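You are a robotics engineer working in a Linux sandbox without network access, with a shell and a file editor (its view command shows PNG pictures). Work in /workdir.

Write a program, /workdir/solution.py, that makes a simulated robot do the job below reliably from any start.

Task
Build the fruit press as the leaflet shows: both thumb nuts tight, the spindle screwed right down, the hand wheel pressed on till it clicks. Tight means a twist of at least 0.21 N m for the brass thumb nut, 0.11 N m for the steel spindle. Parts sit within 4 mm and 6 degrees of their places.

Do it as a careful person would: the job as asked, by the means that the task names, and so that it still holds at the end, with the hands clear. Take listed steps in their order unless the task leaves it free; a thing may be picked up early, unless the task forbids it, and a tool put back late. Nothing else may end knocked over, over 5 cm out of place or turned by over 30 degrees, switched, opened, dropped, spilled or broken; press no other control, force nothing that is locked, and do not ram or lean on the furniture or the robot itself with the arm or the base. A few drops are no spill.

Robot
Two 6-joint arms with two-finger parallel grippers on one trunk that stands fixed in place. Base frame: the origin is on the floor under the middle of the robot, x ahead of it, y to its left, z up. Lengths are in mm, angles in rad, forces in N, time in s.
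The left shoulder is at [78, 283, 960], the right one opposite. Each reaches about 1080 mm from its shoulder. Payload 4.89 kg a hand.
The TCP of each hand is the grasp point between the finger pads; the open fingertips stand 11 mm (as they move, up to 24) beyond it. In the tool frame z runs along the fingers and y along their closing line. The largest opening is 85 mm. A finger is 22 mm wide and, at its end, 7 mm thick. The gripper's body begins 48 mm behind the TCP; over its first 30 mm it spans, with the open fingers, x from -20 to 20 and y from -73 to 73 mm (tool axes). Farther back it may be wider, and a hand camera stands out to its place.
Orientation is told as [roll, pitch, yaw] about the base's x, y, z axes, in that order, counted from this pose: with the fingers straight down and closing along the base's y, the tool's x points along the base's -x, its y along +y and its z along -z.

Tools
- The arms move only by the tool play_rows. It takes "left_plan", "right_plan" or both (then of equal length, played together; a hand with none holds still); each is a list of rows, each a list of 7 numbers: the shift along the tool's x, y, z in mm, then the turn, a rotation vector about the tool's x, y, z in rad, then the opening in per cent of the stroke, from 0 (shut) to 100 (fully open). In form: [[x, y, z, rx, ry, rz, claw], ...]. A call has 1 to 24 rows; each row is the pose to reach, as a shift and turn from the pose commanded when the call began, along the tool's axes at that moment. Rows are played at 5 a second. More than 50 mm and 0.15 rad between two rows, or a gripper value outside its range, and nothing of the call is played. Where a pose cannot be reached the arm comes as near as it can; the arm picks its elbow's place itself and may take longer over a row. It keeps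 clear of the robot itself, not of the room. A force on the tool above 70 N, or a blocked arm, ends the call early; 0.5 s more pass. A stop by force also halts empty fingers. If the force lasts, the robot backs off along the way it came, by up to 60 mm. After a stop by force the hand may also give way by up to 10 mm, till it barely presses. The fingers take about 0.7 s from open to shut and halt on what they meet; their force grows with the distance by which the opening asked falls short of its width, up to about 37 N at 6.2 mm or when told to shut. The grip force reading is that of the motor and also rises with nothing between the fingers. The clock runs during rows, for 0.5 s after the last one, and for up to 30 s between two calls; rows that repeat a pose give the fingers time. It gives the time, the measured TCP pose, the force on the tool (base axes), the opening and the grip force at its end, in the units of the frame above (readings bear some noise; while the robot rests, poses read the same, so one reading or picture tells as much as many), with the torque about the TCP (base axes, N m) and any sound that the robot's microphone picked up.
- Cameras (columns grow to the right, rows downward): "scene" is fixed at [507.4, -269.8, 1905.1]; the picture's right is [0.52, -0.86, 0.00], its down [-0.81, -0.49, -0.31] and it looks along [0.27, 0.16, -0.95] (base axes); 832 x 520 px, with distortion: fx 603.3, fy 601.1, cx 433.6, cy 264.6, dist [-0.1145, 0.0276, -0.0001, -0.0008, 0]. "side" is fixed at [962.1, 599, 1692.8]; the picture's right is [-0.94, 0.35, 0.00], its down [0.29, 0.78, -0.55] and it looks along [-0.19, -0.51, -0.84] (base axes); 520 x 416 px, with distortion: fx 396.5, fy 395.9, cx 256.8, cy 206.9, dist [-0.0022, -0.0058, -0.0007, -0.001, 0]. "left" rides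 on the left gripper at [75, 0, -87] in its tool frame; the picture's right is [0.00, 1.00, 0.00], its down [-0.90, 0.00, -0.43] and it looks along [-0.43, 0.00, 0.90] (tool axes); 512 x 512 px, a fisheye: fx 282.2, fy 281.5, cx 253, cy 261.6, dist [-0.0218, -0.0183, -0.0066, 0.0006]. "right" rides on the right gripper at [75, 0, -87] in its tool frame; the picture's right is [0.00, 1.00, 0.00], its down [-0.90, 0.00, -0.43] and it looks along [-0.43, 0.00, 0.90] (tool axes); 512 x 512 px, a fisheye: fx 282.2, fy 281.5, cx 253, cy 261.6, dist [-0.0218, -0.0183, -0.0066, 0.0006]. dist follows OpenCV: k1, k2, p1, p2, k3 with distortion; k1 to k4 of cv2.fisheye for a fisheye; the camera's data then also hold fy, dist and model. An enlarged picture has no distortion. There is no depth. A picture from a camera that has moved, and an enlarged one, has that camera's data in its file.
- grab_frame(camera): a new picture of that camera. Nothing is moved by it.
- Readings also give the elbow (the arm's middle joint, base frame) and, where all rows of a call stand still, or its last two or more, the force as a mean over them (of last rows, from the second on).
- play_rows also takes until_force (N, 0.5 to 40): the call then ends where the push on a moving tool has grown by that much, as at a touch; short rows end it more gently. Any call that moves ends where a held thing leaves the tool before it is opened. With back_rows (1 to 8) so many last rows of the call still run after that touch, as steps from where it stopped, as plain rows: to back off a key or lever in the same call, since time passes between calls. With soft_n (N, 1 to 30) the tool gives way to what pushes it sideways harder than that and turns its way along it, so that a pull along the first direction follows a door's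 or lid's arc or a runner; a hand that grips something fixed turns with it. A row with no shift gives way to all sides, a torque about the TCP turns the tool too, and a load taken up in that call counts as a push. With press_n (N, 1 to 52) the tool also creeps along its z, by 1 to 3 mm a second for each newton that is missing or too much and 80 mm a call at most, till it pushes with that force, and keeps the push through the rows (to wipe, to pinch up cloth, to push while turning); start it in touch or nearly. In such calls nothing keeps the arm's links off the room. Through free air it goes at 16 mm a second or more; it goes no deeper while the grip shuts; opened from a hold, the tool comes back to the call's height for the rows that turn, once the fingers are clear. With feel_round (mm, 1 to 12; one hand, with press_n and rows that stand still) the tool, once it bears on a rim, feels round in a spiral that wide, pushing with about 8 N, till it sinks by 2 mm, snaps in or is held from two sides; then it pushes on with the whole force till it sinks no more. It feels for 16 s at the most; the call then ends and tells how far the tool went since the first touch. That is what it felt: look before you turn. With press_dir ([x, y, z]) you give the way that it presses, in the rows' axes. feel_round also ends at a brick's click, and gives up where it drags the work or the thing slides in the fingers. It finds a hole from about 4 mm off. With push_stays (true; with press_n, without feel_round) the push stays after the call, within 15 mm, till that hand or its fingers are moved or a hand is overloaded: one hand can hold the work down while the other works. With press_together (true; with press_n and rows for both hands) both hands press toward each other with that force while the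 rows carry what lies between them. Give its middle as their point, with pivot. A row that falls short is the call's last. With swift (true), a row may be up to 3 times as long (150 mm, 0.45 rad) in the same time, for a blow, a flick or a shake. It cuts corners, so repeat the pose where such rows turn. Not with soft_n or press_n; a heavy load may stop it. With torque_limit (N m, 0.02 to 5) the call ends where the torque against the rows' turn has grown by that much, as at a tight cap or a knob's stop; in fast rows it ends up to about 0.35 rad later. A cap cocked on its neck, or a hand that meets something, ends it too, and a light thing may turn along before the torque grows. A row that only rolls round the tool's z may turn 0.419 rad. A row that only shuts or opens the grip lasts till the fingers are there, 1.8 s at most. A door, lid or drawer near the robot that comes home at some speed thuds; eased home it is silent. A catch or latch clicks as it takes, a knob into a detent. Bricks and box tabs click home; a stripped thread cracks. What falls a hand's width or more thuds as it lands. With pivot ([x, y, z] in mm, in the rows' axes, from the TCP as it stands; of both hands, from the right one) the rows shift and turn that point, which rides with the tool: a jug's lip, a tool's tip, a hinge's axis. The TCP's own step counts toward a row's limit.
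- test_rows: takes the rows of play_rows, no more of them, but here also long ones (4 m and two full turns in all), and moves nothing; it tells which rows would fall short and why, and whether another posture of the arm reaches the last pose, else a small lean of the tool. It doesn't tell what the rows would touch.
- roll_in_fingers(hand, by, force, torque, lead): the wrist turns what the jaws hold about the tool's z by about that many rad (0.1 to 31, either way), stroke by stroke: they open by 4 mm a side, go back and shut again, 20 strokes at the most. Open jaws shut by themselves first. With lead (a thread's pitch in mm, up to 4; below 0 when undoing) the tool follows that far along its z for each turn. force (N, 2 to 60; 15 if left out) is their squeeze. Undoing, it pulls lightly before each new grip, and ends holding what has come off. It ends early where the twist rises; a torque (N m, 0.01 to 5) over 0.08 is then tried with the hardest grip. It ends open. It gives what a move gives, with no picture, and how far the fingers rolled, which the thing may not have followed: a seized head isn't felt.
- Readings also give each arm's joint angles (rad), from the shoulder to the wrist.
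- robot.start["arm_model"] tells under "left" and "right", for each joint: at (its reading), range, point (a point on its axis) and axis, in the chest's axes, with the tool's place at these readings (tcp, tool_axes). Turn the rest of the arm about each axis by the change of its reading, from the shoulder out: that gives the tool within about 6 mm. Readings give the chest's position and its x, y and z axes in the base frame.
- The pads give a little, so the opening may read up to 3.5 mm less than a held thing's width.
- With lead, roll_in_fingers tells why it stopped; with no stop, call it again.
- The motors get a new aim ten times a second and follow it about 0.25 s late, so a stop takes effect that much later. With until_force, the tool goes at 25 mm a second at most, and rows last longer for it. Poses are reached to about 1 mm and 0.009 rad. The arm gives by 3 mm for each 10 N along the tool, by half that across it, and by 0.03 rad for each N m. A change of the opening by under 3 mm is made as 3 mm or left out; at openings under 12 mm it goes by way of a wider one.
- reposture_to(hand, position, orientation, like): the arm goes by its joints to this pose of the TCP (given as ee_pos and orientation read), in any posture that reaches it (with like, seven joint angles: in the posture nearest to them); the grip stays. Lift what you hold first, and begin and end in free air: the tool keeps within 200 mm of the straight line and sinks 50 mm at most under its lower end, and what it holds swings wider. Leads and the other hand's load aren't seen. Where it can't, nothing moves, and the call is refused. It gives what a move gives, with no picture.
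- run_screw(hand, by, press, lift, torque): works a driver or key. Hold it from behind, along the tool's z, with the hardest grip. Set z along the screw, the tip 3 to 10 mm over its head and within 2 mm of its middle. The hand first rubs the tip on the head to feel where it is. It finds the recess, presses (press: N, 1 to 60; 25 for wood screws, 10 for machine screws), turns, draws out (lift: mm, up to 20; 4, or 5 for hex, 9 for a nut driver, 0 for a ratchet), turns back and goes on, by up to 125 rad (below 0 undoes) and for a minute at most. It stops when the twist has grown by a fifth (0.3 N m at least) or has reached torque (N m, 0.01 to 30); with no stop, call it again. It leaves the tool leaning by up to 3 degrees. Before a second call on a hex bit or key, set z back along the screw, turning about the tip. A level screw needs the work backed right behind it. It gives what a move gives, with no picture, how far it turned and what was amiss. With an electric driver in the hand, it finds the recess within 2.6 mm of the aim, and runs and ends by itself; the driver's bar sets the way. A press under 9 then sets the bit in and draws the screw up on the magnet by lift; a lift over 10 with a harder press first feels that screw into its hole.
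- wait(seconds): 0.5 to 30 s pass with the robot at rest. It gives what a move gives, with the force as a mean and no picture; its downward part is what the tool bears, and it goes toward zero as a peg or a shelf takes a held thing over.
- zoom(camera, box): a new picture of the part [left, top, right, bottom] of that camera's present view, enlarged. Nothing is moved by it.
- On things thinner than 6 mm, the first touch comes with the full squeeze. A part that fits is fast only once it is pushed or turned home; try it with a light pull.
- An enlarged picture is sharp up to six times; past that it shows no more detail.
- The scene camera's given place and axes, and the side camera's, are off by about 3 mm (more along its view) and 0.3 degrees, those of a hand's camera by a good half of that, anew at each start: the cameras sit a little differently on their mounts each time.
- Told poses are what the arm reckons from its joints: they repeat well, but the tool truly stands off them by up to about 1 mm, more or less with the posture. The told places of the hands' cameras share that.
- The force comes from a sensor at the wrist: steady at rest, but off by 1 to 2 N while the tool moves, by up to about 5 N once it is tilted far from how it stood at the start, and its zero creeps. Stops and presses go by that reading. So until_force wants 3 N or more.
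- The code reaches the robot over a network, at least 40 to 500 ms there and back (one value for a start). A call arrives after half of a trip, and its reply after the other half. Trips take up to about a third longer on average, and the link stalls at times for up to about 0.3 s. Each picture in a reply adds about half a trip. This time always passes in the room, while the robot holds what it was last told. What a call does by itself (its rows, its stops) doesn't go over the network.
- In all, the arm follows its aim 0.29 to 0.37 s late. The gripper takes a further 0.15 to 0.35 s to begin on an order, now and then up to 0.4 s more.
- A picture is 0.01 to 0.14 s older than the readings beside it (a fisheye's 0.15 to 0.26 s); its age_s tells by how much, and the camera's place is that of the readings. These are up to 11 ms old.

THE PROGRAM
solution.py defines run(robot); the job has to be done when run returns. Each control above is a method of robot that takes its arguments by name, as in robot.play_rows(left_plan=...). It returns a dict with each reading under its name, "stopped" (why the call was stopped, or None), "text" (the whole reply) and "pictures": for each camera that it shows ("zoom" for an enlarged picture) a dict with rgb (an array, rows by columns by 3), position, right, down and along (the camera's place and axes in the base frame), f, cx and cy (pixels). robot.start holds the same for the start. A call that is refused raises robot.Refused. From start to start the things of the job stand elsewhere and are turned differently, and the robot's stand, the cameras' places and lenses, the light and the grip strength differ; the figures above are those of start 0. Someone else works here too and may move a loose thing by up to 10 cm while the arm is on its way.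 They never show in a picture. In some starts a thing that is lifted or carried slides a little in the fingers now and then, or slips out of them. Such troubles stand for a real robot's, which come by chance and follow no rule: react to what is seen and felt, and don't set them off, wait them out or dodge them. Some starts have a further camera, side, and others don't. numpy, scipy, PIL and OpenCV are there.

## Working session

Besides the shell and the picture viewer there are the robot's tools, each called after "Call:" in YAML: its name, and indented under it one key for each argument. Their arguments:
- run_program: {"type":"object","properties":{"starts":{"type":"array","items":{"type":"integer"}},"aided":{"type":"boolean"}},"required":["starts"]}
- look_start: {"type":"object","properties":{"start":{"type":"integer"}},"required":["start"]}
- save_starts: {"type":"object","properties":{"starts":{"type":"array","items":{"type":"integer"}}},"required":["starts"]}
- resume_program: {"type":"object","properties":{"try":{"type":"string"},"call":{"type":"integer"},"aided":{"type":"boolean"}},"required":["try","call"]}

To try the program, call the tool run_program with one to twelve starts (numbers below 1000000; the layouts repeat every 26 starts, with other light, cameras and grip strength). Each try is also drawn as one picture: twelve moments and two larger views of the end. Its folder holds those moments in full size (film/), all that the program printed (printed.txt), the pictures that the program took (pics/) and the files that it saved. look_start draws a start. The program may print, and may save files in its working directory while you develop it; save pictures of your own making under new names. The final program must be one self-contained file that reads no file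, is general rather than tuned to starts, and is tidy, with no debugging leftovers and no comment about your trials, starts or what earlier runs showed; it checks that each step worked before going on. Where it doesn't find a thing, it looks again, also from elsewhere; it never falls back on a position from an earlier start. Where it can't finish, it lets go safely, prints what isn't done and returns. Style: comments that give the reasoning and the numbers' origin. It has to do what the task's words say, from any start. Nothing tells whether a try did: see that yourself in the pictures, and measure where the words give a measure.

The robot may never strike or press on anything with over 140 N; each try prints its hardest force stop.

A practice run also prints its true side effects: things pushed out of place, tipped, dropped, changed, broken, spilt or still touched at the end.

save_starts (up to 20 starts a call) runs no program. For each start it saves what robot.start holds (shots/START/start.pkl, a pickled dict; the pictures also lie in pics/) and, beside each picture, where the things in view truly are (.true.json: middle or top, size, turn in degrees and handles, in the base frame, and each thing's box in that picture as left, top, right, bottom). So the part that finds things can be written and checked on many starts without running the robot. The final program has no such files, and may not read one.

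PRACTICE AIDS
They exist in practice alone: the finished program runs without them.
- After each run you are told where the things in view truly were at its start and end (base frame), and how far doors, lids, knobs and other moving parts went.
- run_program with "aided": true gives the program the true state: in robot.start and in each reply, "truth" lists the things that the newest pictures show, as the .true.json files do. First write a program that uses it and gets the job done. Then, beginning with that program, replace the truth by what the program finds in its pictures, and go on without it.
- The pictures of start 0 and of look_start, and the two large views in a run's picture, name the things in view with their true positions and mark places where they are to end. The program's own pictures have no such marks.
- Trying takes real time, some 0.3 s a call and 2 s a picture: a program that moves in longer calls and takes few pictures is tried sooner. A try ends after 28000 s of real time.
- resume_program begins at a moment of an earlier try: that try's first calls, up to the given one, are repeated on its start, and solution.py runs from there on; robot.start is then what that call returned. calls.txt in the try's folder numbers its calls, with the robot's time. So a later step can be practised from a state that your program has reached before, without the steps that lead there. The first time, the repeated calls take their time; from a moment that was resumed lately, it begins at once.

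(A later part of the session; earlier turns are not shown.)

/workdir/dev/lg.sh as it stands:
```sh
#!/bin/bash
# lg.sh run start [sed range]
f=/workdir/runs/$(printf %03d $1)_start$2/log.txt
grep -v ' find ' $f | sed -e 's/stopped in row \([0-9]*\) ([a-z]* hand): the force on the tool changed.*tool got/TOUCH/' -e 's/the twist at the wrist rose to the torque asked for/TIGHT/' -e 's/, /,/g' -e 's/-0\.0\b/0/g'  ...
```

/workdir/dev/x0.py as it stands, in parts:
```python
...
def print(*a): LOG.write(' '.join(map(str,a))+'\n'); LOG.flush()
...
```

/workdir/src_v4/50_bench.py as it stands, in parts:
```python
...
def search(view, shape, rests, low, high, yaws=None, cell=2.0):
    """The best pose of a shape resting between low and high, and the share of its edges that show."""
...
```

Call:
run_program:
  starts: [71,60,58,67,81,84,85,86,87,92,93,97]
  aided: true

```text
start 71: the program ran to its end; ended at 1275 s after 368 calls; force stops 0; side effects: none; picture: runs/025_start71/film.png
truly, at the start (base frame, mm): green press pan middle [777.0, -105.0, 839.0], turned -93.0 degrees; slotted basket ring middle [854.0, -312.0, 748.0], turned -157.0 degrees; oak stave middle [745.0, 203.0, 795.0], turned 2.0 degrees; oak stave middle [746.0, 161.0, 795.0], turned 2.0 degrees; oak stave middle [747.0, 119.0, 795.0], turned 2.0 degrees; oak stave middle [749.0, 77.0, 795.0], turned 2.0 degrees; oak stave middle [879.0, 205.0, 795.0], turned 24.0 degrees; oak stave middle [896.0, 167.0, 795.0], turned 24.0 degrees; oak stave middle [913.0, 128.0, 795.0], turned 24.0 degrees; oak stave middle [930.0, 90.0, 795.0], turned 24.0 degrees; steel top hoop middle [897.0, -485.0, 747.0], turned 179.0 degrees; press plate middle [706.0, -278.0, 792.0], turned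 -90.0 degrees; green cross bar middle [665.0, 150.0, 750.0], turned -99.0 degrees; brass thumb nut middle [621.0, -429.0, 747.0], turned 161.0 degrees; brass thumb nut middle [657.0, -368.0, 747.0], turned -49.0 degrees; steel spindle middle [756.0, -447.0, 753.0], turned -84.0 degrees
truly, at the end (base frame, mm): green press pan middle [777.0, -105.0, 839.0], turned -93.0 degrees; slotted basket ring middle [788.0, -105.0, 784.0], turned -93.0 degrees; oak stave middle [752.0, -139.0, 826.0], turned -48.0 degrees; oak stave middle [739.0, -103.0, 826.0], turned -93.0 degrees; oak stave middle [791.0, -56.0, 826.0], turned -2.0 degrees; oak stave middle [822.0, -142.0, 826.0], turned 42.0 degrees; oak stave middle [755.0, -68.0, 826.0], turned 42.0 degrees; oak stave middle [825.0, -72.0, 826.0], turned -48.0 degrees; oak stave middle [838.0, -108.0, 826.0], turned -93.0 degrees; oak stave middle [786.0, -155.0, 826.0], turned -3.0 degrees; steel top hoop middle [788.0, -105.0, 870.0], turned -153.0 degrees; press plate middle [789.0, -105.0, 834.0], turned -77.0 degrees; green cross bar middle [788.0, -105.0, 915.0], turned -93.0 degrees; brass thumb nut middle [792.0, -20.0, 930.0], turned 175.0 degrees; brass thumb nut middle [784.0, -190.0, 930.0], turned -67.0 degrees; steel spindle middle [788.0, -105.0, 921.0], turned -53.0 degrees

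start 60: the program ran to its end; ended at 1355 s after 401 calls; force stops 0; side effects: none; picture: runs/025_start60/film.png
truly, at the start (base frame, mm): green press pan middle [830.0, -107.0, 839.0], turned -92.0 degrees; slotted basket ring middle [914.0, -329.0, 748.0], turned 81.0 degrees; oak stave middle [804.0, 207.0, 795.0], turned 6.0 degrees; oak stave middle [808.0, 165.0, 795.0], turned 6.0 degrees; oak stave middle [812.0, 123.0, 795.0], turned 6.0 degrees; oak stave middle [816.0, 81.0, 795.0], turned 6.0 degrees; oak stave middle [924.0, 184.0, 795.0], turned 21.0 degrees; oak stave middle [940.0, 145.0, 795.0], turned 21.0 degrees; oak stave middle [955.0, 106.0, 795.0], turned 21.0 degrees; oak stave middle [970.0, 67.0, 795.0], turned 21.0 degrees; steel top hoop middle [936.0, -572.0, 747.0], turned -121.0 degrees; press plate middle [693.0, -275.0, 792.0], turned -87.0 degrees; green cross bar middle [710.0, 191.0, 750.0], turned 81.0 degrees; brass thumb nut middle [673.0, -399.0, 747.0], turned 123.0 degrees; brass thumb nut middle [656.0, -82.0, 747.0], turned 86.0 degrees; steel spindle middle [777.0, -309.0, 753.0], turned 88.0 degrees
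truly, at the end (base frame, mm): green press pan middle [803.0, -139.0, 839.0], turned -100.0 degrees; slotted basket ring middle [814.0, -141.0, 784.0], turned 169.0 degrees; oak stave middle [772.0, -168.0, 826.0], turned -56.0 degrees; oak stave middle [765.0, -131.0, 826.0], turned 79.0 degrees; oak stave middle [863.0, -150.0, 826.0], turned 79.0 degrees; oak stave middle [841.0, -182.0, 826.0], turned 34.0 degrees; oak stave middle [786.0, -100.0, 826.0], turned 34.0 degrees; oak stave middle [855.0, -113.0, 826.0], turned -56.0 degrees; oak stave middle [823.0, -91.0, 826.0], turned -11.0 degrees; oak stave middle [804.0, -190.0, 826.0], turned -11.0 degrees; steel top hoop middle [813.0, -141.0, 870.0], turned -117.0 degrees; press plate middle [814.0, -140.0, 834.0], turned -83.0 degrees; green cross bar middle [814.0, -141.0, 915.0], turned 80.0 degrees; brass thumb nut middle [798.0, -225.0, 930.0], turned 113.0 degrees; brass thumb nut middle [829.0, -58.0, 930.0], turned 79.0 degrees; steel spindle middle [814.0, -141.0, 921.0], turned 180.0 degrees

start 58: the program ran to its end; ended at 534 s after 206 calls; force stops 0; side effects: none; picture: runs/025_start58/film.png
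truly, at the start (base frame, mm): green press pan middle [796.0, -140.0, 839.0], turned -88.0 degrees; slotted basket ring middle [877.0, -394.0, 748.0], turned -3.0 degrees; oak stave middle [759.0, 147.0, 795.0], turned 2.0 degrees; oak stave middle [761.0, 105.0, 795.0], turned 2.0 degrees; oak stave middle [762.0, 63.0, 795.0], turned 2.0 degrees; oak stave middle [764.0, 21.0, 795.0], turned 2.0 degrees; oak stave middle [873.0, 164.0, 795.0], turned 4.0 degrees; oak stave middle [875.0, 122.0, 795.0], turned 4.0 degrees; oak stave middle [878.0, 80.0, 795.0], turned 4.0 degrees; oak stave middle [881.0, 38.0, 795.0], turned 4.0 degrees; steel top hoop middle [848.0, -590.0, 747.0], turned -171.0 degrees; press plate middle [730.0, -320.0, 792.0], turned -65.0 degrees; green cross bar middle [686.0, 140.0, 750.0], turned 86.0 degrees; brass thumb nut middle [631.0, -413.0, 747.0], turned -102.0 degrees; brass thumb nut middle [638.0, -256.0, 747.0], turned 27.0 degrees; steel spindle middle [779.0, -471.0, 753.0], turned 168.0 degrees
truly, at the end (base frame, mm): green press pan middle [796.0, -140.0, 839.0], turned -88.0 degrees; slotted basket ring middle [808.0, -139.0, 784.0], turned 92.0 degrees; oak stave middle [760.0, -11.0, 782.0], turned -173.0 degrees; oak stave middle [757.0, -141.0, 826.0], turned 93.0 degrees; oak stave middle [805.0, -89.0, 826.0], turned 2.0 degrees; oak stave middle [845.0, -173.0, 826.0], turned 48.0 degrees; oak stave middle [771.0, -105.0, 826.0], turned 47.0 degrees; oak stave middle [842.0, -103.0, 826.0], turned -43.0 degrees; oak stave middle [858.0, -137.0, 826.0], turned 92.0 degrees; oak stave middle [810.0, -189.0, 826.0], turned -178.0 degrees; steel top hoop middle [848.0, -590.0, 747.0], turned -171.0 degrees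; press plate middle [730.0, -320.0, 792.0], turned -65.0 degrees; green cross bar middle [686.0, 140.0, 750.0], turned 86.0 degrees; brass thumb nut middle [631.0, -413.0, 747.0], turned -102.0 degrees; brass thumb nut middle [638.0, -256.0, 747.0], turned 27.0 degrees; steel spindle middle [779.0, -471.0, 753.0], turned 168.0 degrees
Taking stock: the right arm was stopped on its way: stopped in row 10 (right hand): the held thing left the tool; the commanded pose is now the measured one.
Taking stock: the left arm has no clear way.
Taking stock: the left arm has no clear way.
Taking stock: the left arm has no clear way.
Taking stock: the left arm has no clear way.
Taking stock: the left arm has no clear way.
Taking stock: the left arm has no clear way.
Not finished: the left arm has no clear way. Still to fit: stave, hoop, plate, bar, nut, nut, spindle, wheel.
The hands are not yet clear: the left arm has no clear way.
The hands are not yet clear: the left arm has no clear way.
The hands are not yet clear: the left arm has no clear way.
The hands are not yet clear: the left arm has no clear way.

start 67: the program ran to its end; ended at 1487 s after 452 calls; force stops 0; side effects: none; picture: runs/025_start67/film.png
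truly, at the start (base frame, mm): green press pan middle [1064.0, 63.0, 839.0], turned 92.0 degrees; slotted basket ring middle [964.0, -204.0, 748.0], turned -87.0 degrees; oak stave middle [744.0, 206.0, 795.0], turned -1.0 degrees; oak stave middle [743.0, 164.0, 795.0], turned -1.0 degrees; oak stave middle [743.0, 122.0, 795.0], turned -1.0 degrees; oak stave middle [742.0, 80.0, 795.0], turned -1.0 degrees; oak stave middle [950.0, 357.0, 795.0], turned -7.0 degrees; oak stave middle [945.0, 315.0, 795.0], turned -7.0 degrees; oak stave middle [940.0, 273.0, 795.0], turned -7.0 degrees; oak stave middle [935.0, 232.0, 795.0], turned -7.0 degrees; steel top hoop middle [928.0, -348.0, 747.0], turned -179.0 degrees; press plate middle [817.0, -54.0, 792.0], turned -102.0 degrees; green cross bar middle [907.0, 67.0, 750.0], turned 87.0 degrees; brass thumb nut middle [719.0, -306.0, 747.0], turned -30.0 degrees; brass thumb nut middle [725.0, -154.0, 747.0], turned 130.0 degrees; steel spindle middle [808.0, -164.0, 753.0], turned -108.0 degrees
truly, at the end (base frame, mm): green press pan middle [821.0, -18.0, 839.0], turned 114.0 degrees; slotted basket ring middle [811.0, -22.0, 784.0], turned -111.0 degrees; oak stave middle [831.0, -68.0, 826.0], turned 24.0 degrees; oak stave middle [858.0, -40.0, 826.0], turned 68.0 degrees; oak stave middle [856.0, -2.0, 826.0], turned -66.0 degrees; oak stave middle [829.0, 24.0, 826.0], turned -21.0 degrees; oak stave middle [790.0, 24.0, 826.0], turned -157.0 degrees; oak stave middle [764.0, -3.0, 826.0], turned 69.0 degrees; oak stave middle [765.0, -42.0, 826.0], turned -66.0 degrees; oak stave middle [792.0, -68.0, 826.0], turned -21.0 degrees; steel top hoop middle [810.0, -23.0, 870.0], turned -125.0 degrees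; press plate middle [811.0, -23.0, 834.0], turned -109.0 degrees; green cross bar middle [810.0, -23.0, 915.0], turned -67.0 degrees; brass thumb nut middle [845.0, -101.0, 930.0], turned -51.0 degrees; brass thumb nut middle [777.0, 55.0, 930.0], turned 170.0 degrees; steel spindle middle [810.0, -23.0, 921.0], turned -59.0 degrees
Taking stock: the pan does not show where it should be.
Taking stock: the plate does not show where it should be.

start 81: the program ran to its end; ended at 1209 s after 365 calls; force stops 0; side effects: none; picture: runs/025_start81/film.png
truly, at the start (base frame, mm): green press pan middle [784.0, -10.0, 839.0], turned -90.0 degrees; slotted basket ring middle [845.0, -259.0, 748.0], turned -96.0 degrees; oak stave middle [753.0, 320.0, 795.0], turned 1.0 degrees; oak stave middle [753.0, 278.0, 795.0], turned 1.0 degrees; oak stave middle [754.0, 236.0, 795.0], turned 1.0 degrees; oak stave middle [754.0, 194.0, 795.0], turned 1.0 degrees; oak stave middle [912.0, 301.0, 795.0], turned 15.0 degrees; oak stave middle [923.0, 261.0, 795.0], turned 15.0 degrees; oak stave middle [934.0, 220.0, 795.0], turned 15.0 degrees; oak stave middle [945.0, 180.0, 795.0], turned 15.0 degrees; steel top hoop middle [872.0, -460.0, 747.0], turned -92.0 degrees; press plate middle [624.0, -218.0, 792.0], turned -178.0 degrees; green cross bar middle [647.0, 269.0, 750.0], turned -75.0 degrees; brass thumb nut middle [653.0, -347.0, 747.0], turned -37.0 degrees; brass thumb nut middle [622.0, -147.0, 747.0], turned -91.0 degrees; steel spindle middle [725.0, -178.0, 753.0], turned -111.0 degrees
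truly, at the end (base frame, mm): green press pan middle [784.0, -10.0, 839.0], turned -90.0 degrees; slotted basket ring middle [795.0, -11.0, 784.0], turned 1.0 degrees; oak stave middle [760.0, -46.0, 826.0], turned -44.0 degrees; oak stave middle [745.0, -11.0, 826.0], turned -89.0 degrees; oak stave middle [759.0, 24.0, 826.0], turned 46.0 degrees; oak stave middle [794.0, 39.0, 826.0], turned 1.0 degrees; oak stave middle [830.0, 26.0, 826.0], turned -44.0 degrees; oak stave middle [845.0, -10.0, 826.0], turned -89.0 degrees; oak stave middle [831.0, -45.0, 826.0], turned 46.0 degrees; oak stave middle [796.0, -60.0, 826.0], turned 1.0 degrees; steel top hoop middle [794.0, -11.0, 870.0], turned -30.0 degrees; press plate middle [794.0, -11.0, 834.0], turned -177.0 degrees; green cross bar middle [796.0, -11.0, 915.0], turned 90.0 degrees; brass thumb nut middle [795.0, -95.0, 930.0], turned -49.0 degrees; brass thumb nut middle [795.0, 75.0, 930.0], turned -101.0 degrees; steel spindle middle [796.0, -11.0, 921.0], turned -150.0 degrees

start 84: the program ran to its end; ended at 1261 s after 370 calls; force stops 0; side effects: none; picture: runs/025_start84/film.png
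truly, at the start (base frame, mm): green press pan middle [796.0, -140.0, 839.0], turned -88.0 degrees; slotted basket ring middle [877.0, -394.0, 748.0], turned -3.0 degrees; oak stave middle [759.0, 147.0, 795.0], turned 2.0 degrees; oak stave middle [761.0, 105.0, 795.0], turned 2.0 degrees; oak stave middle [762.0, 63.0, 795.0], turned 2.0 degrees; oak stave middle [764.0, 21.0, 795.0], turned 2.0 degrees; oak stave middle [873.0, 164.0, 795.0], turned 4.0 degrees; oak stave middle [875.0, 122.0, 795.0], turned 4.0 degrees; oak stave middle [878.0, 80.0, 795.0], turned 4.0 degrees; oak stave middle [881.0, 38.0, 795.0], turned 4.0 degrees; steel top hoop middle [848.0, -590.0, 747.0], turned -171.0 degrees; press plate middle [730.0, -320.0, 792.0], turned -65.0 degrees; green cross bar middle [686.0, 140.0, 750.0], turned 86.0 degrees; brass thumb nut middle [631.0, -413.0, 747.0], turned -102.0 degrees; brass thumb nut middle [638.0, -256.0, 747.0], turned 27.0 degrees; steel spindle middle [779.0, -471.0, 753.0], turned 168.0 degrees
truly, at the end (base frame, mm): green press pan middle [796.0, -140.0, 839.0], turned -88.0 degrees; slotted basket ring middle [807.0, -140.0, 784.0], turned 92.0 degrees; oak stave middle [773.0, -177.0, 826.0], turned -43.0 degrees; oak stave middle [756.0, -142.0, 826.0], turned 92.0 degrees; oak stave middle [806.0, -90.0, 826.0], turned 2.0 degrees; oak stave middle [844.0, -174.0, 826.0], turned 47.0 degrees; oak stave middle [770.0, -106.0, 826.0], turned 47.0 degrees; oak stave middle [841.0, -103.0, 826.0], turned -43.0 degrees; oak stave middle [857.0, -139.0, 826.0], turned 92.0 degrees; oak stave middle [808.0, -190.0, 826.0], turned -178.0 degrees; steel top hoop middle [806.0, -140.0, 870.0], turned -109.0 degrees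; press plate middle [806.0, -140.0, 834.0], turned -52.0 degrees; green cross bar middle [808.0, -140.0, 915.0], turned 92.0 degrees; brass thumb nut middle [804.0, -54.0, 930.0], turned -96.0 degrees; brass thumb nut middle [810.0, -224.0, 930.0], turned 5.0 degrees; steel spindle middle [808.0, -140.0, 921.0], turned -147.0 degrees

start 85: the program ran to its end; ended at 1316 s after 390 calls; force stops 0; side effects: none; picture: runs/025_start85/film.png
truly, at the start (base frame, mm): green press pan middle [805.0, -99.0, 839.0], turned -99.0 degrees; slotted basket ring middle [869.0, -304.0, 748.0], turned -175.0 degrees; oak stave middle [710.0, 186.0, 795.0], turned -27.0 degrees; oak stave middle [691.0, 148.0, 795.0], turned -27.0 degrees; oak stave middle [673.0, 111.0, 795.0], turned -27.0 degrees; oak stave middle [654.0, 73.0, 795.0], turned -27.0 degrees; oak stave middle [845.0, 188.0, 795.0], turned 0.0 degrees; oak stave middle [845.0, 146.0, 795.0], turned 0.0 degrees; oak stave middle [845.0, 104.0, 795.0], turned 0.0 degrees; oak stave middle [845.0, 62.0, 795.0], turned 0.0 degrees; steel top hoop middle [848.0, -592.0, 747.0], turned 32.0 degrees; press plate middle [724.0, -301.0, 792.0], turned -96.0 degrees; green cross bar middle [868.0, 285.0, 750.0], turned 25.0 degrees; brass thumb nut middle [633.0, -292.0, 747.0], turned 38.0 degrees; brass thumb nut middle [621.0, -218.0, 747.0], turned -178.0 degrees; steel spindle middle [833.0, -448.0, 753.0], turned -19.0 degrees
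truly, at the end (base frame, mm): green press pan middle [766.0, -98.0, 839.0], turned -98.0 degrees; slotted basket ring middle [777.0, -99.0, 784.0], turned -97.0 degrees; oak stave middle [783.0, -50.0, 826.0], turned -6.0 degrees; oak stave middle [746.0, -60.0, 826.0], turned 38.0 degrees; oak stave middle [727.0, -93.0, 826.0], turned -97.0 degrees; oak stave middle [737.0, -130.0, 826.0], turned -52.0 degrees; oak stave middle [770.0, -149.0, 826.0], turned -7.0 degrees; oak stave middle [816.0, -69.0, 826.0], turned -52.0 degrees; oak stave middle [808.0, -139.0, 826.0], turned -142.0 degrees; oak stave middle [827.0, -105.0, 826.0], turned -97.0 degrees; steel top hoop middle [776.0, -99.0, 870.0], turned 70.0 degrees; press plate middle [776.0, -100.0, 834.0], turned -91.0 degrees; green cross bar middle [776.0, -99.0, 915.0], turned -98.0 degrees; brass thumb nut middle [765.0, -184.0, 930.0], turned 20.0 degrees; brass thumb nut middle [789.0, -15.0, 930.0], turned 161.0 degrees; steel spindle middle [776.0, -99.0, 921.0], turned 13.0 degrees

start 86: the program ran to its end; ended at 1480 s after 384 calls; force stops 0; side effects: none; picture: runs/025_start86/film.png
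truly, at the start (base frame, mm): green press pan middle [830.0, -107.0, 839.0], turned -92.0 degrees; slotted basket ring middle [914.0, -329.0, 748.0], turned 81.0 degrees; oak stave middle [804.0, 207.0, 795.0], turned 6.0 degrees; oak stave middle [808.0, 165.0, 795.0], turned 6.0 degrees; oak stave middle [812.0, 123.0, 795.0], turned 6.0 degrees; oak stave middle [816.0, 81.0, 795.0], turned 6.0 degrees; oak stave middle [924.0, 184.0, 795.0], turned 21.0 degrees; oak stave middle [940.0, 145.0, 795.0], turned 21.0 degrees; oak stave middle [955.0, 106.0, 795.0], turned 21.0 degrees; oak stave middle [970.0, 67.0, 795.0], turned 21.0 degrees; steel top hoop middle [936.0, -572.0, 747.0], turned -121.0 degrees; press plate middle [693.0, -275.0, 792.0], turned -87.0 degrees; green cross bar middle [710.0, 191.0, 750.0], turned 81.0 degrees; brass thumb nut middle [673.0, -399.0, 747.0], turned 123.0 degrees; brass thumb nut middle [656.0, -82.0, 747.0], turned 86.0 degrees; steel spindle middle [777.0, -309.0, 753.0], turned 88.0 degrees
truly, at the end (base frame, mm): green press pan middle [790.0, -135.0, 839.0], turned -90.0 degrees; slotted basket ring middle [801.0, -136.0, 784.0], turned 135.0 degrees; oak stave middle [765.0, -170.0, 826.0], turned -45.0 degrees; oak stave middle [751.0, -136.0, 826.0], turned -91.0 degrees; oak stave middle [837.0, -171.0, 826.0], turned 44.0 degrees; oak stave middle [801.0, -185.0, 826.0], turned 180.0 degrees; oak stave middle [766.0, -100.0, 826.0], turned 45.0 degrees; oak stave middle [837.0, -100.0, 826.0], turned -45.0 degrees; oak stave middle [851.0, -135.0, 826.0], turned -90.0 degrees; oak stave middle [801.0, -86.0, 826.0], turned 0.0 degrees; steel top hoop middle [802.0, -136.0, 870.0], turned -31.0 degrees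; press plate middle [802.0, -136.0, 834.0], turned -72.0 degrees; green cross bar middle [801.0, -135.0, 915.0], turned 90.0 degrees; brass thumb nut middle [800.0, -220.0, 930.0], turned 111.0 degrees; brass thumb nut middle [801.0, -50.0, 930.0], turned 120.0 degrees; steel spindle middle [801.0, -135.0, 921.0], turned -172.0 degrees

start 87: the program ran to its end; ended at 1347 s after 433 calls; force stops 0; side effects: none; picture: runs/025_start87/film.png
truly, at the start (base frame, mm): green press pan middle [775.0, -68.0, 839.0], turned -91.0 degrees; slotted basket ring middle [847.0, -256.0, 748.0], turned -82.0 degrees; oak stave middle [755.0, 289.0, 795.0], turned 6.0 degrees; oak stave middle [760.0, 247.0, 795.0], turned 6.0 degrees; oak stave middle [764.0, 206.0, 795.0], turned 6.0 degrees; oak stave middle [768.0, 164.0, 795.0], turned 6.0 degrees; oak stave middle [921.0, 255.0, 795.0], turned -7.0 degrees; oak stave middle [915.0, 213.0, 795.0], turned -7.0 degrees; oak stave middle [910.0, 171.0, 795.0], turned -7.0 degrees; oak stave middle [905.0, 130.0, 795.0], turned -7.0 degrees; steel top hoop middle [832.0, -513.0, 747.0], turned -110.0 degrees; press plate middle [714.0, -235.0, 792.0], turned -93.0 degrees; green cross bar middle [633.0, 212.0, 750.0], turned -85.0 degrees; brass thumb nut middle [619.0, -222.0, 747.0], turned 134.0 degrees; brass thumb nut middle [618.0, -127.0, 747.0], turned 46.0 degrees; steel spindle middle [821.0, -385.0, 753.0], turned -121.0 degrees
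truly, at the end (base frame, mm): green press pan middle [775.0, -68.0, 839.0], turned -90.0 degrees; slotted basket ring middle [786.0, -69.0, 784.0], turned -45.0 degrees; oak stave middle [750.0, -104.0, 826.0], turned -45.0 degrees; oak stave middle [736.0, -69.0, 826.0], turned -90.0 degrees; oak stave middle [751.0, -33.0, 826.0], turned 45.0 degrees; oak stave middle [821.0, -104.0, 826.0], turned 45.0 degrees; oak stave middle [786.0, -119.0, 826.0], turned 0.0 degrees; oak stave middle [836.0, -69.0, 826.0], turned -91.0 degrees; oak stave middle [822.0, -34.0, 826.0], turned -45.0 degrees; oak stave middle [787.0, -19.0, 826.0], turned 0.0 degrees; steel top hoop middle [787.0, -69.0, 870.0], turned -34.0 degrees; press plate middle [786.0, -70.0, 834.0], turned -78.0 degrees; green cross bar middle [786.0, -68.0, 915.0], turned -91.0 degrees; brass thumb nut middle [785.0, -153.0, 930.0], turned 131.0 degrees; brass thumb nut middle [787.0, 17.0, 930.0], turned 25.0 degrees; steel spindle middle [786.0, -68.0, 921.0], turned -43.0 degrees
Taking stock: the fingers shut to 0 mm on the hoop.
Taking stock: the right arm was stopped on its way: stopped in row 5 (right hand): the held thing left the tool; the commanded pose is now the measured one.

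start 92: the program ran to its end; ended at 1424 s after 404 calls; force stops 0; side effects: none; picture: runs/025_start92/film.png
truly, at the start (base frame, mm): green press pan middle [856.0, 2.0, 839.0], turned -93.0 degrees; slotted basket ring middle [900.0, -210.0, 748.0], turned -80.0 degrees; oak stave middle [815.0, 283.0, 795.0], turned 0.0 degrees; oak stave middle [815.0, 241.0, 795.0], turned 0.0 degrees; oak stave middle [815.0, 199.0, 795.0], turned 0.0 degrees; oak stave middle [815.0, 157.0, 795.0], turned 0.0 degrees; oak stave middle [906.0, 293.0, 795.0], turned -7.0 degrees; oak stave middle [901.0, 251.0, 795.0], turned -7.0 degrees; oak stave middle [896.0, 210.0, 795.0], turned -7.0 degrees; oak stave middle [891.0, 168.0, 795.0], turned -7.0 degrees; steel top hoop middle [876.0, -402.0, 747.0], turned 100.0 degrees; press plate middle [773.0, -189.0, 792.0], turned -86.0 degrees; green cross bar middle [717.0, 294.0, 750.0], turned 98.0 degrees; brass thumb nut middle [688.0, -166.0, 747.0], turned 71.0 degrees; brass thumb nut middle [698.0, -68.0, 747.0], turned -99.0 degrees; steel spindle middle [706.0, -321.0, 753.0], turned -175.0 degrees
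truly, at the end (base frame, mm): green press pan middle [757.0, 3.0, 839.0], turned -93.0 degrees; slotted basket ring middle [768.0, 3.0, 784.0], turned -2.0 degrees; oak stave middle [770.0, 53.0, 826.0], turned -2.0 degrees; oak stave middle [734.0, 39.0, 826.0], turned 43.0 degrees; oak stave middle [718.0, 5.0, 826.0], turned -92.0 degrees; oak stave middle [731.0, -31.0, 826.0], turned -47.0 degrees; oak stave middle [766.0, -48.0, 826.0], turned 178.0 degrees; oak stave middle [802.0, -34.0, 826.0], turned 42.0 degrees; oak stave middle [818.0, 1.0, 826.0], turned -92.0 degrees; oak stave middle [805.0, 37.0, 826.0], turned -47.0 degrees; steel top hoop middle [767.0, 3.0, 870.0], turned 144.0 degrees; press plate middle [768.0, 2.0, 834.0], turned -74.0 degrees; green cross bar middle [768.0, 2.0, 915.0], turned 87.0 degrees; brass thumb nut middle [764.0, -82.0, 930.0], turned 38.0 degrees; brass thumb nut middle [772.0, 88.0, 930.0], turned -122.0 degrees; steel spindle middle [768.0, 2.0, 921.0], turned -137.0 degrees

start 93: the program ran to its end; ended at 1522 s after 427 calls; force stops 0; side effects: none; picture: runs/025_start93/film.png
truly, at the start (base frame, mm): green press pan middle [1064.0, 63.0, 839.0], turned 92.0 degrees; slotted basket ring middle [964.0, -204.0, 748.0], turned -87.0 degrees; oak stave middle [744.0, 206.0, 795.0], turned -1.0 degrees; oak stave middle [743.0, 164.0, 795.0], turned -1.0 degrees; oak stave middle [743.0, 122.0, 795.0], turned -1.0 degrees; oak stave middle [742.0, 80.0, 795.0], turned -1.0 degrees; oak stave middle [950.0, 357.0, 795.0], turned -7.0 degrees; oak stave middle [945.0, 315.0, 795.0], turned -7.0 degrees; oak stave middle [940.0, 273.0, 795.0], turned -7.0 degrees; oak stave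 middle [935.0, 232.0, 795.0], turned -7.0 degrees; steel top hoop middle [928.0, -348.0, 747.0], turned -179.0 degrees; press plate middle [817.0, -54.0, 792.0], turned -102.0 degrees; green cross bar middle [907.0, 67.0, 750.0], turned 87.0 degrees; brass thumb nut middle [719.0, -306.0, 747.0], turned -30.0 degrees; brass thumb nut middle [725.0, -154.0, 747.0], turned 130.0 degrees; steel spindle middle [808.0, -164.0, 753.0], turned -108.0 degrees
truly, at the end (base frame, mm): green press pan middle [829.0, -53.0, 839.0], turned 91.0 degrees; slotted basket ring middle [819.0, -54.0, 784.0], turned -90.0 degrees; oak stave middle [819.0, -104.0, 826.0], turned 0.0 degrees; oak stave middle [854.0, -89.0, 826.0], turned 46.0 degrees; oak stave middle [868.0, -53.0, 826.0], turned 90.0 degrees; oak stave middle [854.0, -18.0, 826.0], turned -45.0 degrees; oak stave middle [818.0, -4.0, 826.0], turned 180.0 degrees; oak stave middle [784.0, -18.0, 826.0], turned 45.0 degrees; oak stave middle [768.0, -54.0, 826.0], turned -89.0 degrees; oak stave middle [784.0, -89.0, 826.0], turned -45.0 degrees; steel top hoop middle [818.0, -54.0, 870.0], turned 152.0 degrees; press plate middle [819.0, -55.0, 834.0], turned -102.0 degrees; green cross bar middle [818.0, -54.0, 915.0], turned 91.0 degrees; brass thumb nut middle [820.0, -138.0, 930.0], turned -40.0 degrees; brass thumb nut middle [817.0, 32.0, 930.0], turned 45.0 degrees; steel spindle middle [818.0, -54.0, 921.0], turned -65.0 degrees

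start 97: the program ran to its end; ended at 1347 s after 361 calls; force stops 0; side effects: none; picture: runs/025_start97/film.png
truly, at the start (base frame, mm): green press pan middle [777.0, -105.0, 839.0], turned -93.0 degrees; slotted basket ring middle [854.0, -312.0, 748.0], turned -157.0 degrees; oak stave middle [745.0, 203.0, 795.0], turned 2.0 degrees; oak stave middle [746.0, 161.0, 795.0], turned 2.0 degrees; oak stave middle [747.0, 119.0, 795.0], turned 2.0 degrees; oak stave middle [749.0, 77.0, 795.0], turned 2.0 degrees; oak stave middle [879.0, 205.0, 795.0], turned 24.0 degrees; oak stave middle [896.0, 167.0, 795.0], turned 24.0 degrees; oak stave middle [913.0, 128.0, 795.0], turned 24.0 degrees; oak stave middle [930.0, 90.0, 795.0], turned 24.0 degrees; steel top hoop middle [897.0, -485.0, 747.0], turned 179.0 degrees; press plate middle [706.0, -278.0, 792.0], turned -90.0 degrees; green cross bar middle [665.0, 150.0, 750.0], turned -99.0 degrees; brass thumb nut middle [621.0, -429.0, 747.0], turned 161.0 degrees; brass thumb nut middle [657.0, -368.0, 747.0], turned -49.0 degrees; steel spindle middle [756.0, -447.0, 753.0], turned -84.0 degrees
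truly, at the end (base frame, mm): green press pan middle [777.0, -105.0, 839.0], turned -93.0 degrees; slotted basket ring middle [788.0, -106.0, 784.0], turned -92.0 degrees; oak stave middle [751.0, -140.0, 826.0], turned -47.0 degrees; oak stave middle [738.0, -103.0, 826.0], turned -92.0 degrees; oak stave middle [790.0, -56.0, 826.0], turned -3.0 degrees; oak stave middle [822.0, -143.0, 826.0], turned 43.0 degrees; oak stave middle [754.0, -69.0, 826.0], turned 43.0 degrees; oak stave middle [825.0, -72.0, 826.0], turned -47.0 degrees; oak stave middle [838.0, -108.0, 826.0], turned -92.0 degrees; oak stave middle [786.0, -155.0, 826.0], turned -2.0 degrees; steel top hoop middle [788.0, -106.0, 870.0], turned -137.0 degrees; press plate middle [787.0, -106.0, 834.0], turned -77.0 degrees; green cross bar middle [787.0, -106.0, 915.0], turned -93.0 degrees; brass thumb nut middle [791.0, -20.0, 930.0], turned 164.0 degrees; brass thumb nut middle [784.0, -190.0, 930.0], turned -61.0 degrees; steel spindle middle [787.0, -106.0, 921.0], turned -55.0 degrees
```

```bash
cd /workdir; dev/lg.sh 25 58 '60,130' | cut -c1-170; grep " find " runs/025_start58/log.txt | tail -5; dev/lg.sh 25 67 '1,40' | cut -c1-170
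```

```text
#132 gripped 8.00 [-1.2,-0.2,1.1]
#136 see 29 stave 0.84 [771,-106.1,807.5,0.1,-0.1,47.3] d [0.1,0,0.2,0.1,-0.2,-0.1] 
#137 see 30 ring 0.72 [807.6,-140.2,776.2,0,0,92.4] d [0.1,-0.2,0.2,0,0,0] 
#139 lowered None -0.17 [-1.4,-0.1,4.6] 8.00
#143 see 31 stave 0.91 [770.7,-106.4,779.4,0,0.1,47.3] d [-0.1,-0.1,0.4,-0.1,0.1,-0.1] 
#143 cost 1.13
#143 PLAN stave right 0.26 8
#148 see 32 stave 0.86 [759.6,104.6,748,0.1,0,1.9] d [-0.2,-1.4,0,0.1,0,-0.3] 
#151 gripped 8.00 [0.3,0,1.4]
#156 see 33 stave 0.86 [757.5,-142.6,808,-0.3,0.3,92.4] d [-0.3,-0.2,0.5,-0.3,0.2,0.2] 
#157 see 34 ring 0.74 [807.2,-140.5,775.3,0,0,92.3] d [-0.4,-0.3,-0.7,0,0,-0.1] 
#159 lowered None 0.38 [-1,-0.3,5.2] 8.00
#163 see 35 stave 0.87 [756.7,-142.4,779.8,0.1,0.2,92.8] d [-0.5,0.1,0.8,-0.1,0.1,0.4] 
#163 cost 2.02
#163 PLAN stave right -0.26 8
#165 see 36 stave 0.80 [758.5,146,748,0,0,-177.9] d [0.3,-1.9,0,0,0,-0.1] 
#168 gripped 8.00 [0,0.2,0.5]
#170 TROUBLE the right arm was stopped on its way: stopped in row 10 (right hand): the held thing left the tool; the commanded pose is now the measured one
#181 scene pan 0.69 [806.6,-140.1,740,0,0,-87.8]
#181 scene rack 0.94 [876.7,102.6,740,0,0,3.9]
#181 scene hoop 0.78 [846.7,-590.5,740,0,0,0]
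#181 scene bar 0.71 [685.5,140.7,740,0,0,86.2]
#181 scene wheel 0.92 [646.8,-570.6,740,0,0,0]
#181 scene plate 0.72 [729.7,-321,740,0,0,0]
#181 scene block 0.89 [723.9,-436.4,740,0,0,0.5]
#181 scene nut 0.80 [630.2,-414.1,740,0,0,0]
#181 scene nut 0.77 [637.5,-257,740,0,0,0]
#181 scene spindle 0.55 [785.1,-439.8,752.9,78.5,62.8,-78.5]
#181 scene rack 0.79 [760.7,85.1,740,0,0,2.1]
#181 scene stave 0.26 [753.2,144.6,748,0,0,-178]
#181 scene stave 0.26 [769.5,-171.4,779,0,0,-42.7]
#181 scene stave 0.35 [755.2,22.7,748,0,0,2.1]
#181 scene stave 0.36 [753.8,61.9,748,0,0,2.1]
#181 scene stave 0.31 [752.2,100.8,748,0,0,2.4]
#181 scene stave 0.26 [753.4,146.2,748,0,0,2.1]
#181 scene stave 0.20 [879.1,39.6,748,0,0,3.9]
#181 scene stave 0.19 [877.2,80.1,748,0,0,4.1]
#181 scene stave 0.17 [874.4,120.9,748,0,0,4.1]
#181 scene stave 0.06 [871.2,165.6,748,0,0,4.1]
#181 lost []
#183 see 58 stave 0.58 [776.8,148,744,3,125.9,125.9] d [9.2,-2,0,0,0,4.9] ERR[6,-2,-14] TILT107
#183 cost 40.00
#183 cost 6.56
#183 PLAN aside stave left -1.05 30 [763,22,748,0,0,2.2]
#186 see 59 stave 0.57 [764.2,147.8,744,10.9,121.9,121.9] d [-12.6,-0.2,0,0,0,-7.6] ERR[0,-3,-14] TILT107
#189 gripped 30.00 [2.1,1,0.7]
#194 see 60 stave 0.60 [763.9,40.4,774.4,11.9,-0.8,0.8] d [1.3,18.1,-1.9,12,-0.9,-1.5] ERR[1,-6,-4] TILT17
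#195 see 61 rack 0.88 [761.7,85,741,0,0,1.7] d [1.2,0,1,0,0,-0.5] 
#197 lowered TOUCH 10.29 [4.9,0.6,1.4] 30.00
#199 TROUBLE the left arm has no clear way
#199 TROUBLE the left arm has no clear way
#199 TROUBLE the left arm has no clear way
#199 TROUBLE the left arm has no clear way
#199 TROUBLE the left arm has no clear way
#199 TROUBLE the left arm has no clear way
#199 TROUBLE the left arm has no clear way
#199 Traceback (most recent call last):
  File "solution.py",line 2056,in run
    job.build()
    ~~~~~~~~~^^
  File "solution.py",line 1749,in build
    self.work()
    ~~~~~~~~~^^
  File "solution.py",line 1757,in work
    self.stand_clear()
    ~~~~~~~~~~~~~~~~^^
  File "solution.py",line 1792,in stand_clear
    self.put_aside(arm)
    ~~~~~~~~~~~~~~^^^^^
  File "solution.py",line 1982,in put_aside
    self.set_down(arm,start,holder)
#12 find nut [633.8, -409.7, 740.0, 0.0, 0.0, 0.0] 0.79
#12 find nut [641.0, -252.5, 740.0, 0.0, 0.0, 0.0] 0.77
#12 find spindle [788.6, -435.1, 752.9, 79.6, 62.0, -79.6] 0.71
#181 find rack [760.6, 85.2, 740.0, 0.0, 0.0, 2.1] 0.72
#181 find stave [767.6, 150.0, 744.0, 8.2, 123.4, 123.4] 0.92
#15 spindle in block 0.16
#18 see 1 pan 0.65 [1053.1,63.3,740.1,0,0,90.5] d [-3.9,2.3,0.1,0,0,-1.1] 
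#18 PULL 304.64 ([[-45,0],[-240,-135]],['bar'],'left',29)
#18 cost 7.88
#18 PLAN aside bar left -0.26 28 [840.1,220.8,740,0,0,-90.1]
#21 see 2 bar 0.75 [907.5,66.5,740.8,0,0,87.6] d [0.5,-0.8,0.8,0,0,0.2] 
#24 gripped 28.00 [-0.1,0.7,0.1]
#29 see 3 bar 0.79 [840.7,220.6,756.5,0.1,0,-90.1] d [0.1,-0.2,0.2,0.2,-0.2,-0.1] 
#31 lowered None 0.28 [0.5,-0.9,2.5] 28.00
#35 see 4 bar 0.83 [840.1,220.8,740.3,0,0,-89.9] d [0.1,0,0.3,0,0,0.2] 
#38 see 5 pan 0.64 [1053.3,63.5,740,0,0,89.8] d [0.2,0.2,0,0,0,-0.7] 
#41 pulled None [-57.3,1.8,9.8] [22,0.2,11.7]
#45 see 6 pan 0.73 [1010.8,63.7,739.9,0,0,91.6] d [2.6,0.2,-0.1,0,0,1.8] 
#45 PULL 232.48 ([[-195,-120]],['plate','spindle'],'right',29)
#45 cost 0.09
#45 PLAN aside plate right 0.00 18 [858.9,-479.2,740,0,0,-15.1]
#49 see 7 plate 0.70 [816.4,-53.5,740,0,0,15] d [0.2,-0.5,0,0,0,0] 
#52 gripped 17.90 [0,-0.3,0]
#56 see 8 plate 0.78 [860.2,-478.9,755.7,0.1,-0.2,-15.1] d [0.3,0.1,0.1,0.1,-0.2,-0.1] 
#58 lowered None 0.40 [-0.1,-0.9,2.3] 17.90
#62 see 9 plate 0.78 [859.1,-478.8,739.9,0.1,0.1,-15.1] d [0.2,0.4,-0.1,0.1,0,0] 
#64 see 10 spindle 0.67 [839.9,-174.1,752.9,-117.5,18.7,117.5] d [0.2,-3.1,0,0,0,0.8]  TILT90
#64 cost 3.47
#64 PLAN aside spindle right -0.79 26 [824.2,-234.9,746,0,0,-75.1]
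#67 see 11 spindle 0.81 [839,-173,752.9,-13.8,-89.2,-13.8] d [-0.8,1.1,0,0,0,0.4]  TILT90
#70 gripped 25.50 [-0.4,-1.2,0.7]
#75 see 12 spindle 0.89 [824.5,-233.9,787.7,0,0.3,-75.3] d [-0.1,0.7,-0.9,0.2,0,-0.2] 
#76 see 13 block 0.53 [824.4,-234.8,740,0,0,-0.7] d [0.1,0.1,0,0,0,-0.6] 
#78 lowered None 0.15 [0.1,-1,1.5] 25.50
#82 see 14 spindle 0.92 [824.8,-235.9,745.8,0.3,0,-75.7] d [0.5,-1.1,-0.2,0.3,-0.2,0] 
#86 see 15 pan 0.61 [1011.9,63.6,740,0,0,91.9] d [1,-0.2,0,0,0,0.3] 
#91 pulled None [-205.8,-128.4,8.8] [18.2,8.4,12.8]
#95 see 16 pan 0.20 [801.1,-38.7,740,0,0,97.9] d [-14.8,20.7,0,0,0,6] ERR[-8,-19,0]
#95 TROUBLE the pan does not show where it should be
#106 scene rack 0.70 [742.6,144.1,740,0,0,-0.7]
#106 scene rack 0.83 [943.2,295.9,740,0,0,173.2]
#106 scene ring 0.77 [963.6,-203.3,740,0,0,2.4]
#106 scene hoop 0.77 [927.4,-346.9,740,0,0,0]
#106 scene bar 0.79 [839.4,221,740,0,0,-90.1]
#106 scene wheel 0.92 [760.8,-402,740,0,0,0]
```

View /workdir/runs/025_start58/film.png

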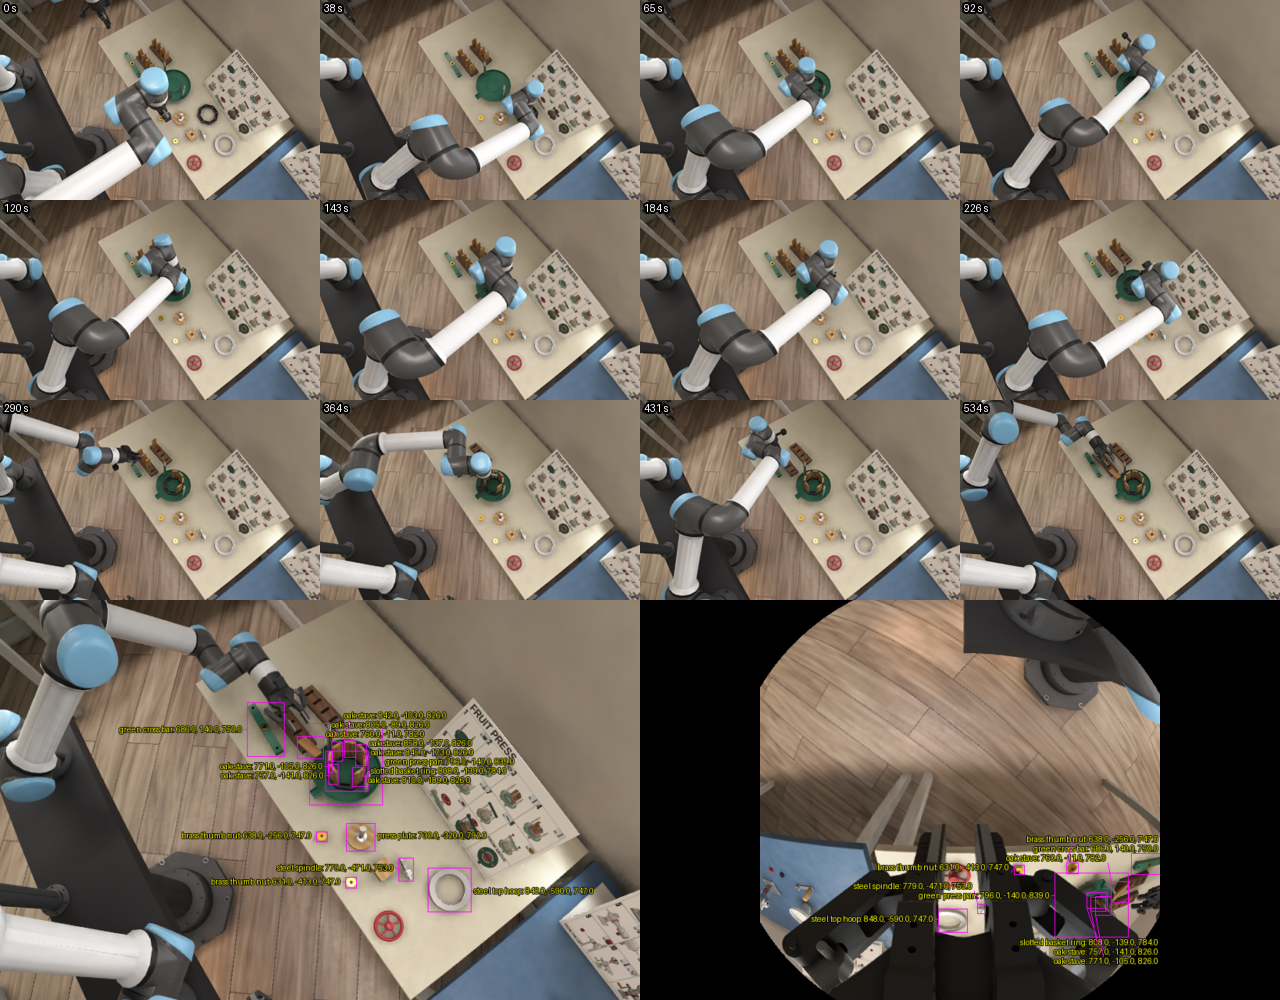

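```bash
cd /workdir && python3 - <<'EOF'
import glob,re
for f in sorted(glob.glob('runs/01[6-9]*/log.txt')+glob.glob('runs/02[045]*/log.txt')):
    L=open(f).read().split('\n'); kind=None; g=0
    for l in L:
        if ' PLAN ' in l: kind=l.split('PLAN')[1].split('[')[0].strip()
        if 'gripped' in l: g=int(l.split()[0][1:])
        if 'TROUBLE' in l and ('held thing' in l or 'slipped' in l):
            n=int(l.split()[0][1:]); r=re.search(r'row (\d+)',l)
            print(f.split('/')[1],kind,'calls after grip',n-g,'row',r and r.group(1))
EOF
dev/lg.sh 25 67 '40,62' | cut -c1-170
```

```text
016_start4 spindle right 0.00 26 0.93 calls after grip 2 row 6
019_start32 spindle right 0.00 26 calls after grip 1 row 6
019_start40 bar left 0.00 28 calls after grip 26 row None
020_start26 spindle right 0.00 26 calls after grip 1 row 7
020_start27 stave right 0.79 8 calls after grip 2 row 4
020_start27 wheel right 0.00 25 calls after grip 2 row 6
020_start27 wheel right 0.00 25 calls after grip 2 row 4
020_start36 ring right 0.00 18 calls after grip 2 row 12
020_start44 hoop right 0.00 19 calls after grip 2 row 4
020_start44 wheel right 0.00 25 calls after grip 2 row 4
020_start61 hoop right 0.00 19 calls after grip 2 row 5
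024_start58 aside spindle right 0.52 26 calls after grip 2 row 5
024_start59 stave right -0.26 8 calls after grip 2 row 4
024_start59 nut right 0.00 29 calls after grip 1 row 5
025_start58 stave right -0.26 8 calls after grip 2 row 10
025_start87 wheel right 0.00 25 calls after grip 2 row 5
#106 scene wheel 0.92 [760.8,-402,740,0,0,0]
#106 scene plate 0.81 [858.2,-479.5,740,0,0,-15.1]
#106 scene block 0.87 [824.1,-235.9,740,0,0,-0.3]
#106 scene nut 0.70 [723.6,-152.9,740,0,0,0]
#106 scene nut 0.62 [717.6,-304.5,740,0,0,0]
#106 scene pan 0.05 [813.5,-61.9,740,0,0,92]
#106 lost []
#108 see 28 pan 0.66 [810.9,-21.9,739.3,0,0,113.5] d [0.7,0.1,-0.7,0,0,0] 
#108 PULL 3.36 None
#108 cost 1.55
#108 PLAN ring right 0.26 18
#111 see 29 ring 0.73 [964.4,-203.1,740.7,0,0,-177.4] d [0.8,0.2,0.7,0,0,0.1] 
#114 gripped 17.90 [-0.7,-0.3,-0.7]
#118 see 30 ring 0.71 [810.6,-21.7,801.4,0.1,-0.4,158.6] d [-0.3,0.1,0.3,0.1,0.1,0.1] 
#119 see 31 pan 0.71 [810.4,-22,740,0,0,113.1] d [-0.4,-0.2,0,0,0,-0.5] 
#121 lowered None 0.08 [-0.2,-0.7,0.9] 17.90
#125 see 32 ring 0.71 [810.5,-21.4,775.8,0.1,-0.1,158.2] d [0.1,0.6,-0.2,0.1,0.1,0.1] 
#125 cost 3.19
#125 PLAN stave left 0.00 30
#129 see 33 stave 0.86 [949.8,357.4,748,-0.2,0,-6.7] d [-0.7,-1,0,-0.2,0,0] 
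#132 gripped 30.00 [-0.1,0.1,0.1]
#137 see 34 stave 0.88 [792.4,24.5,807.2,0.9,-0.5,-156.5] d [0.5,0.5,0.8,0,-0.5,0.1] 
#138 see 35 ring 0.87 [810.4,-21.2,776.2,0,0,158] d [-0.1,0.8,0.2,0,0,0] 
```

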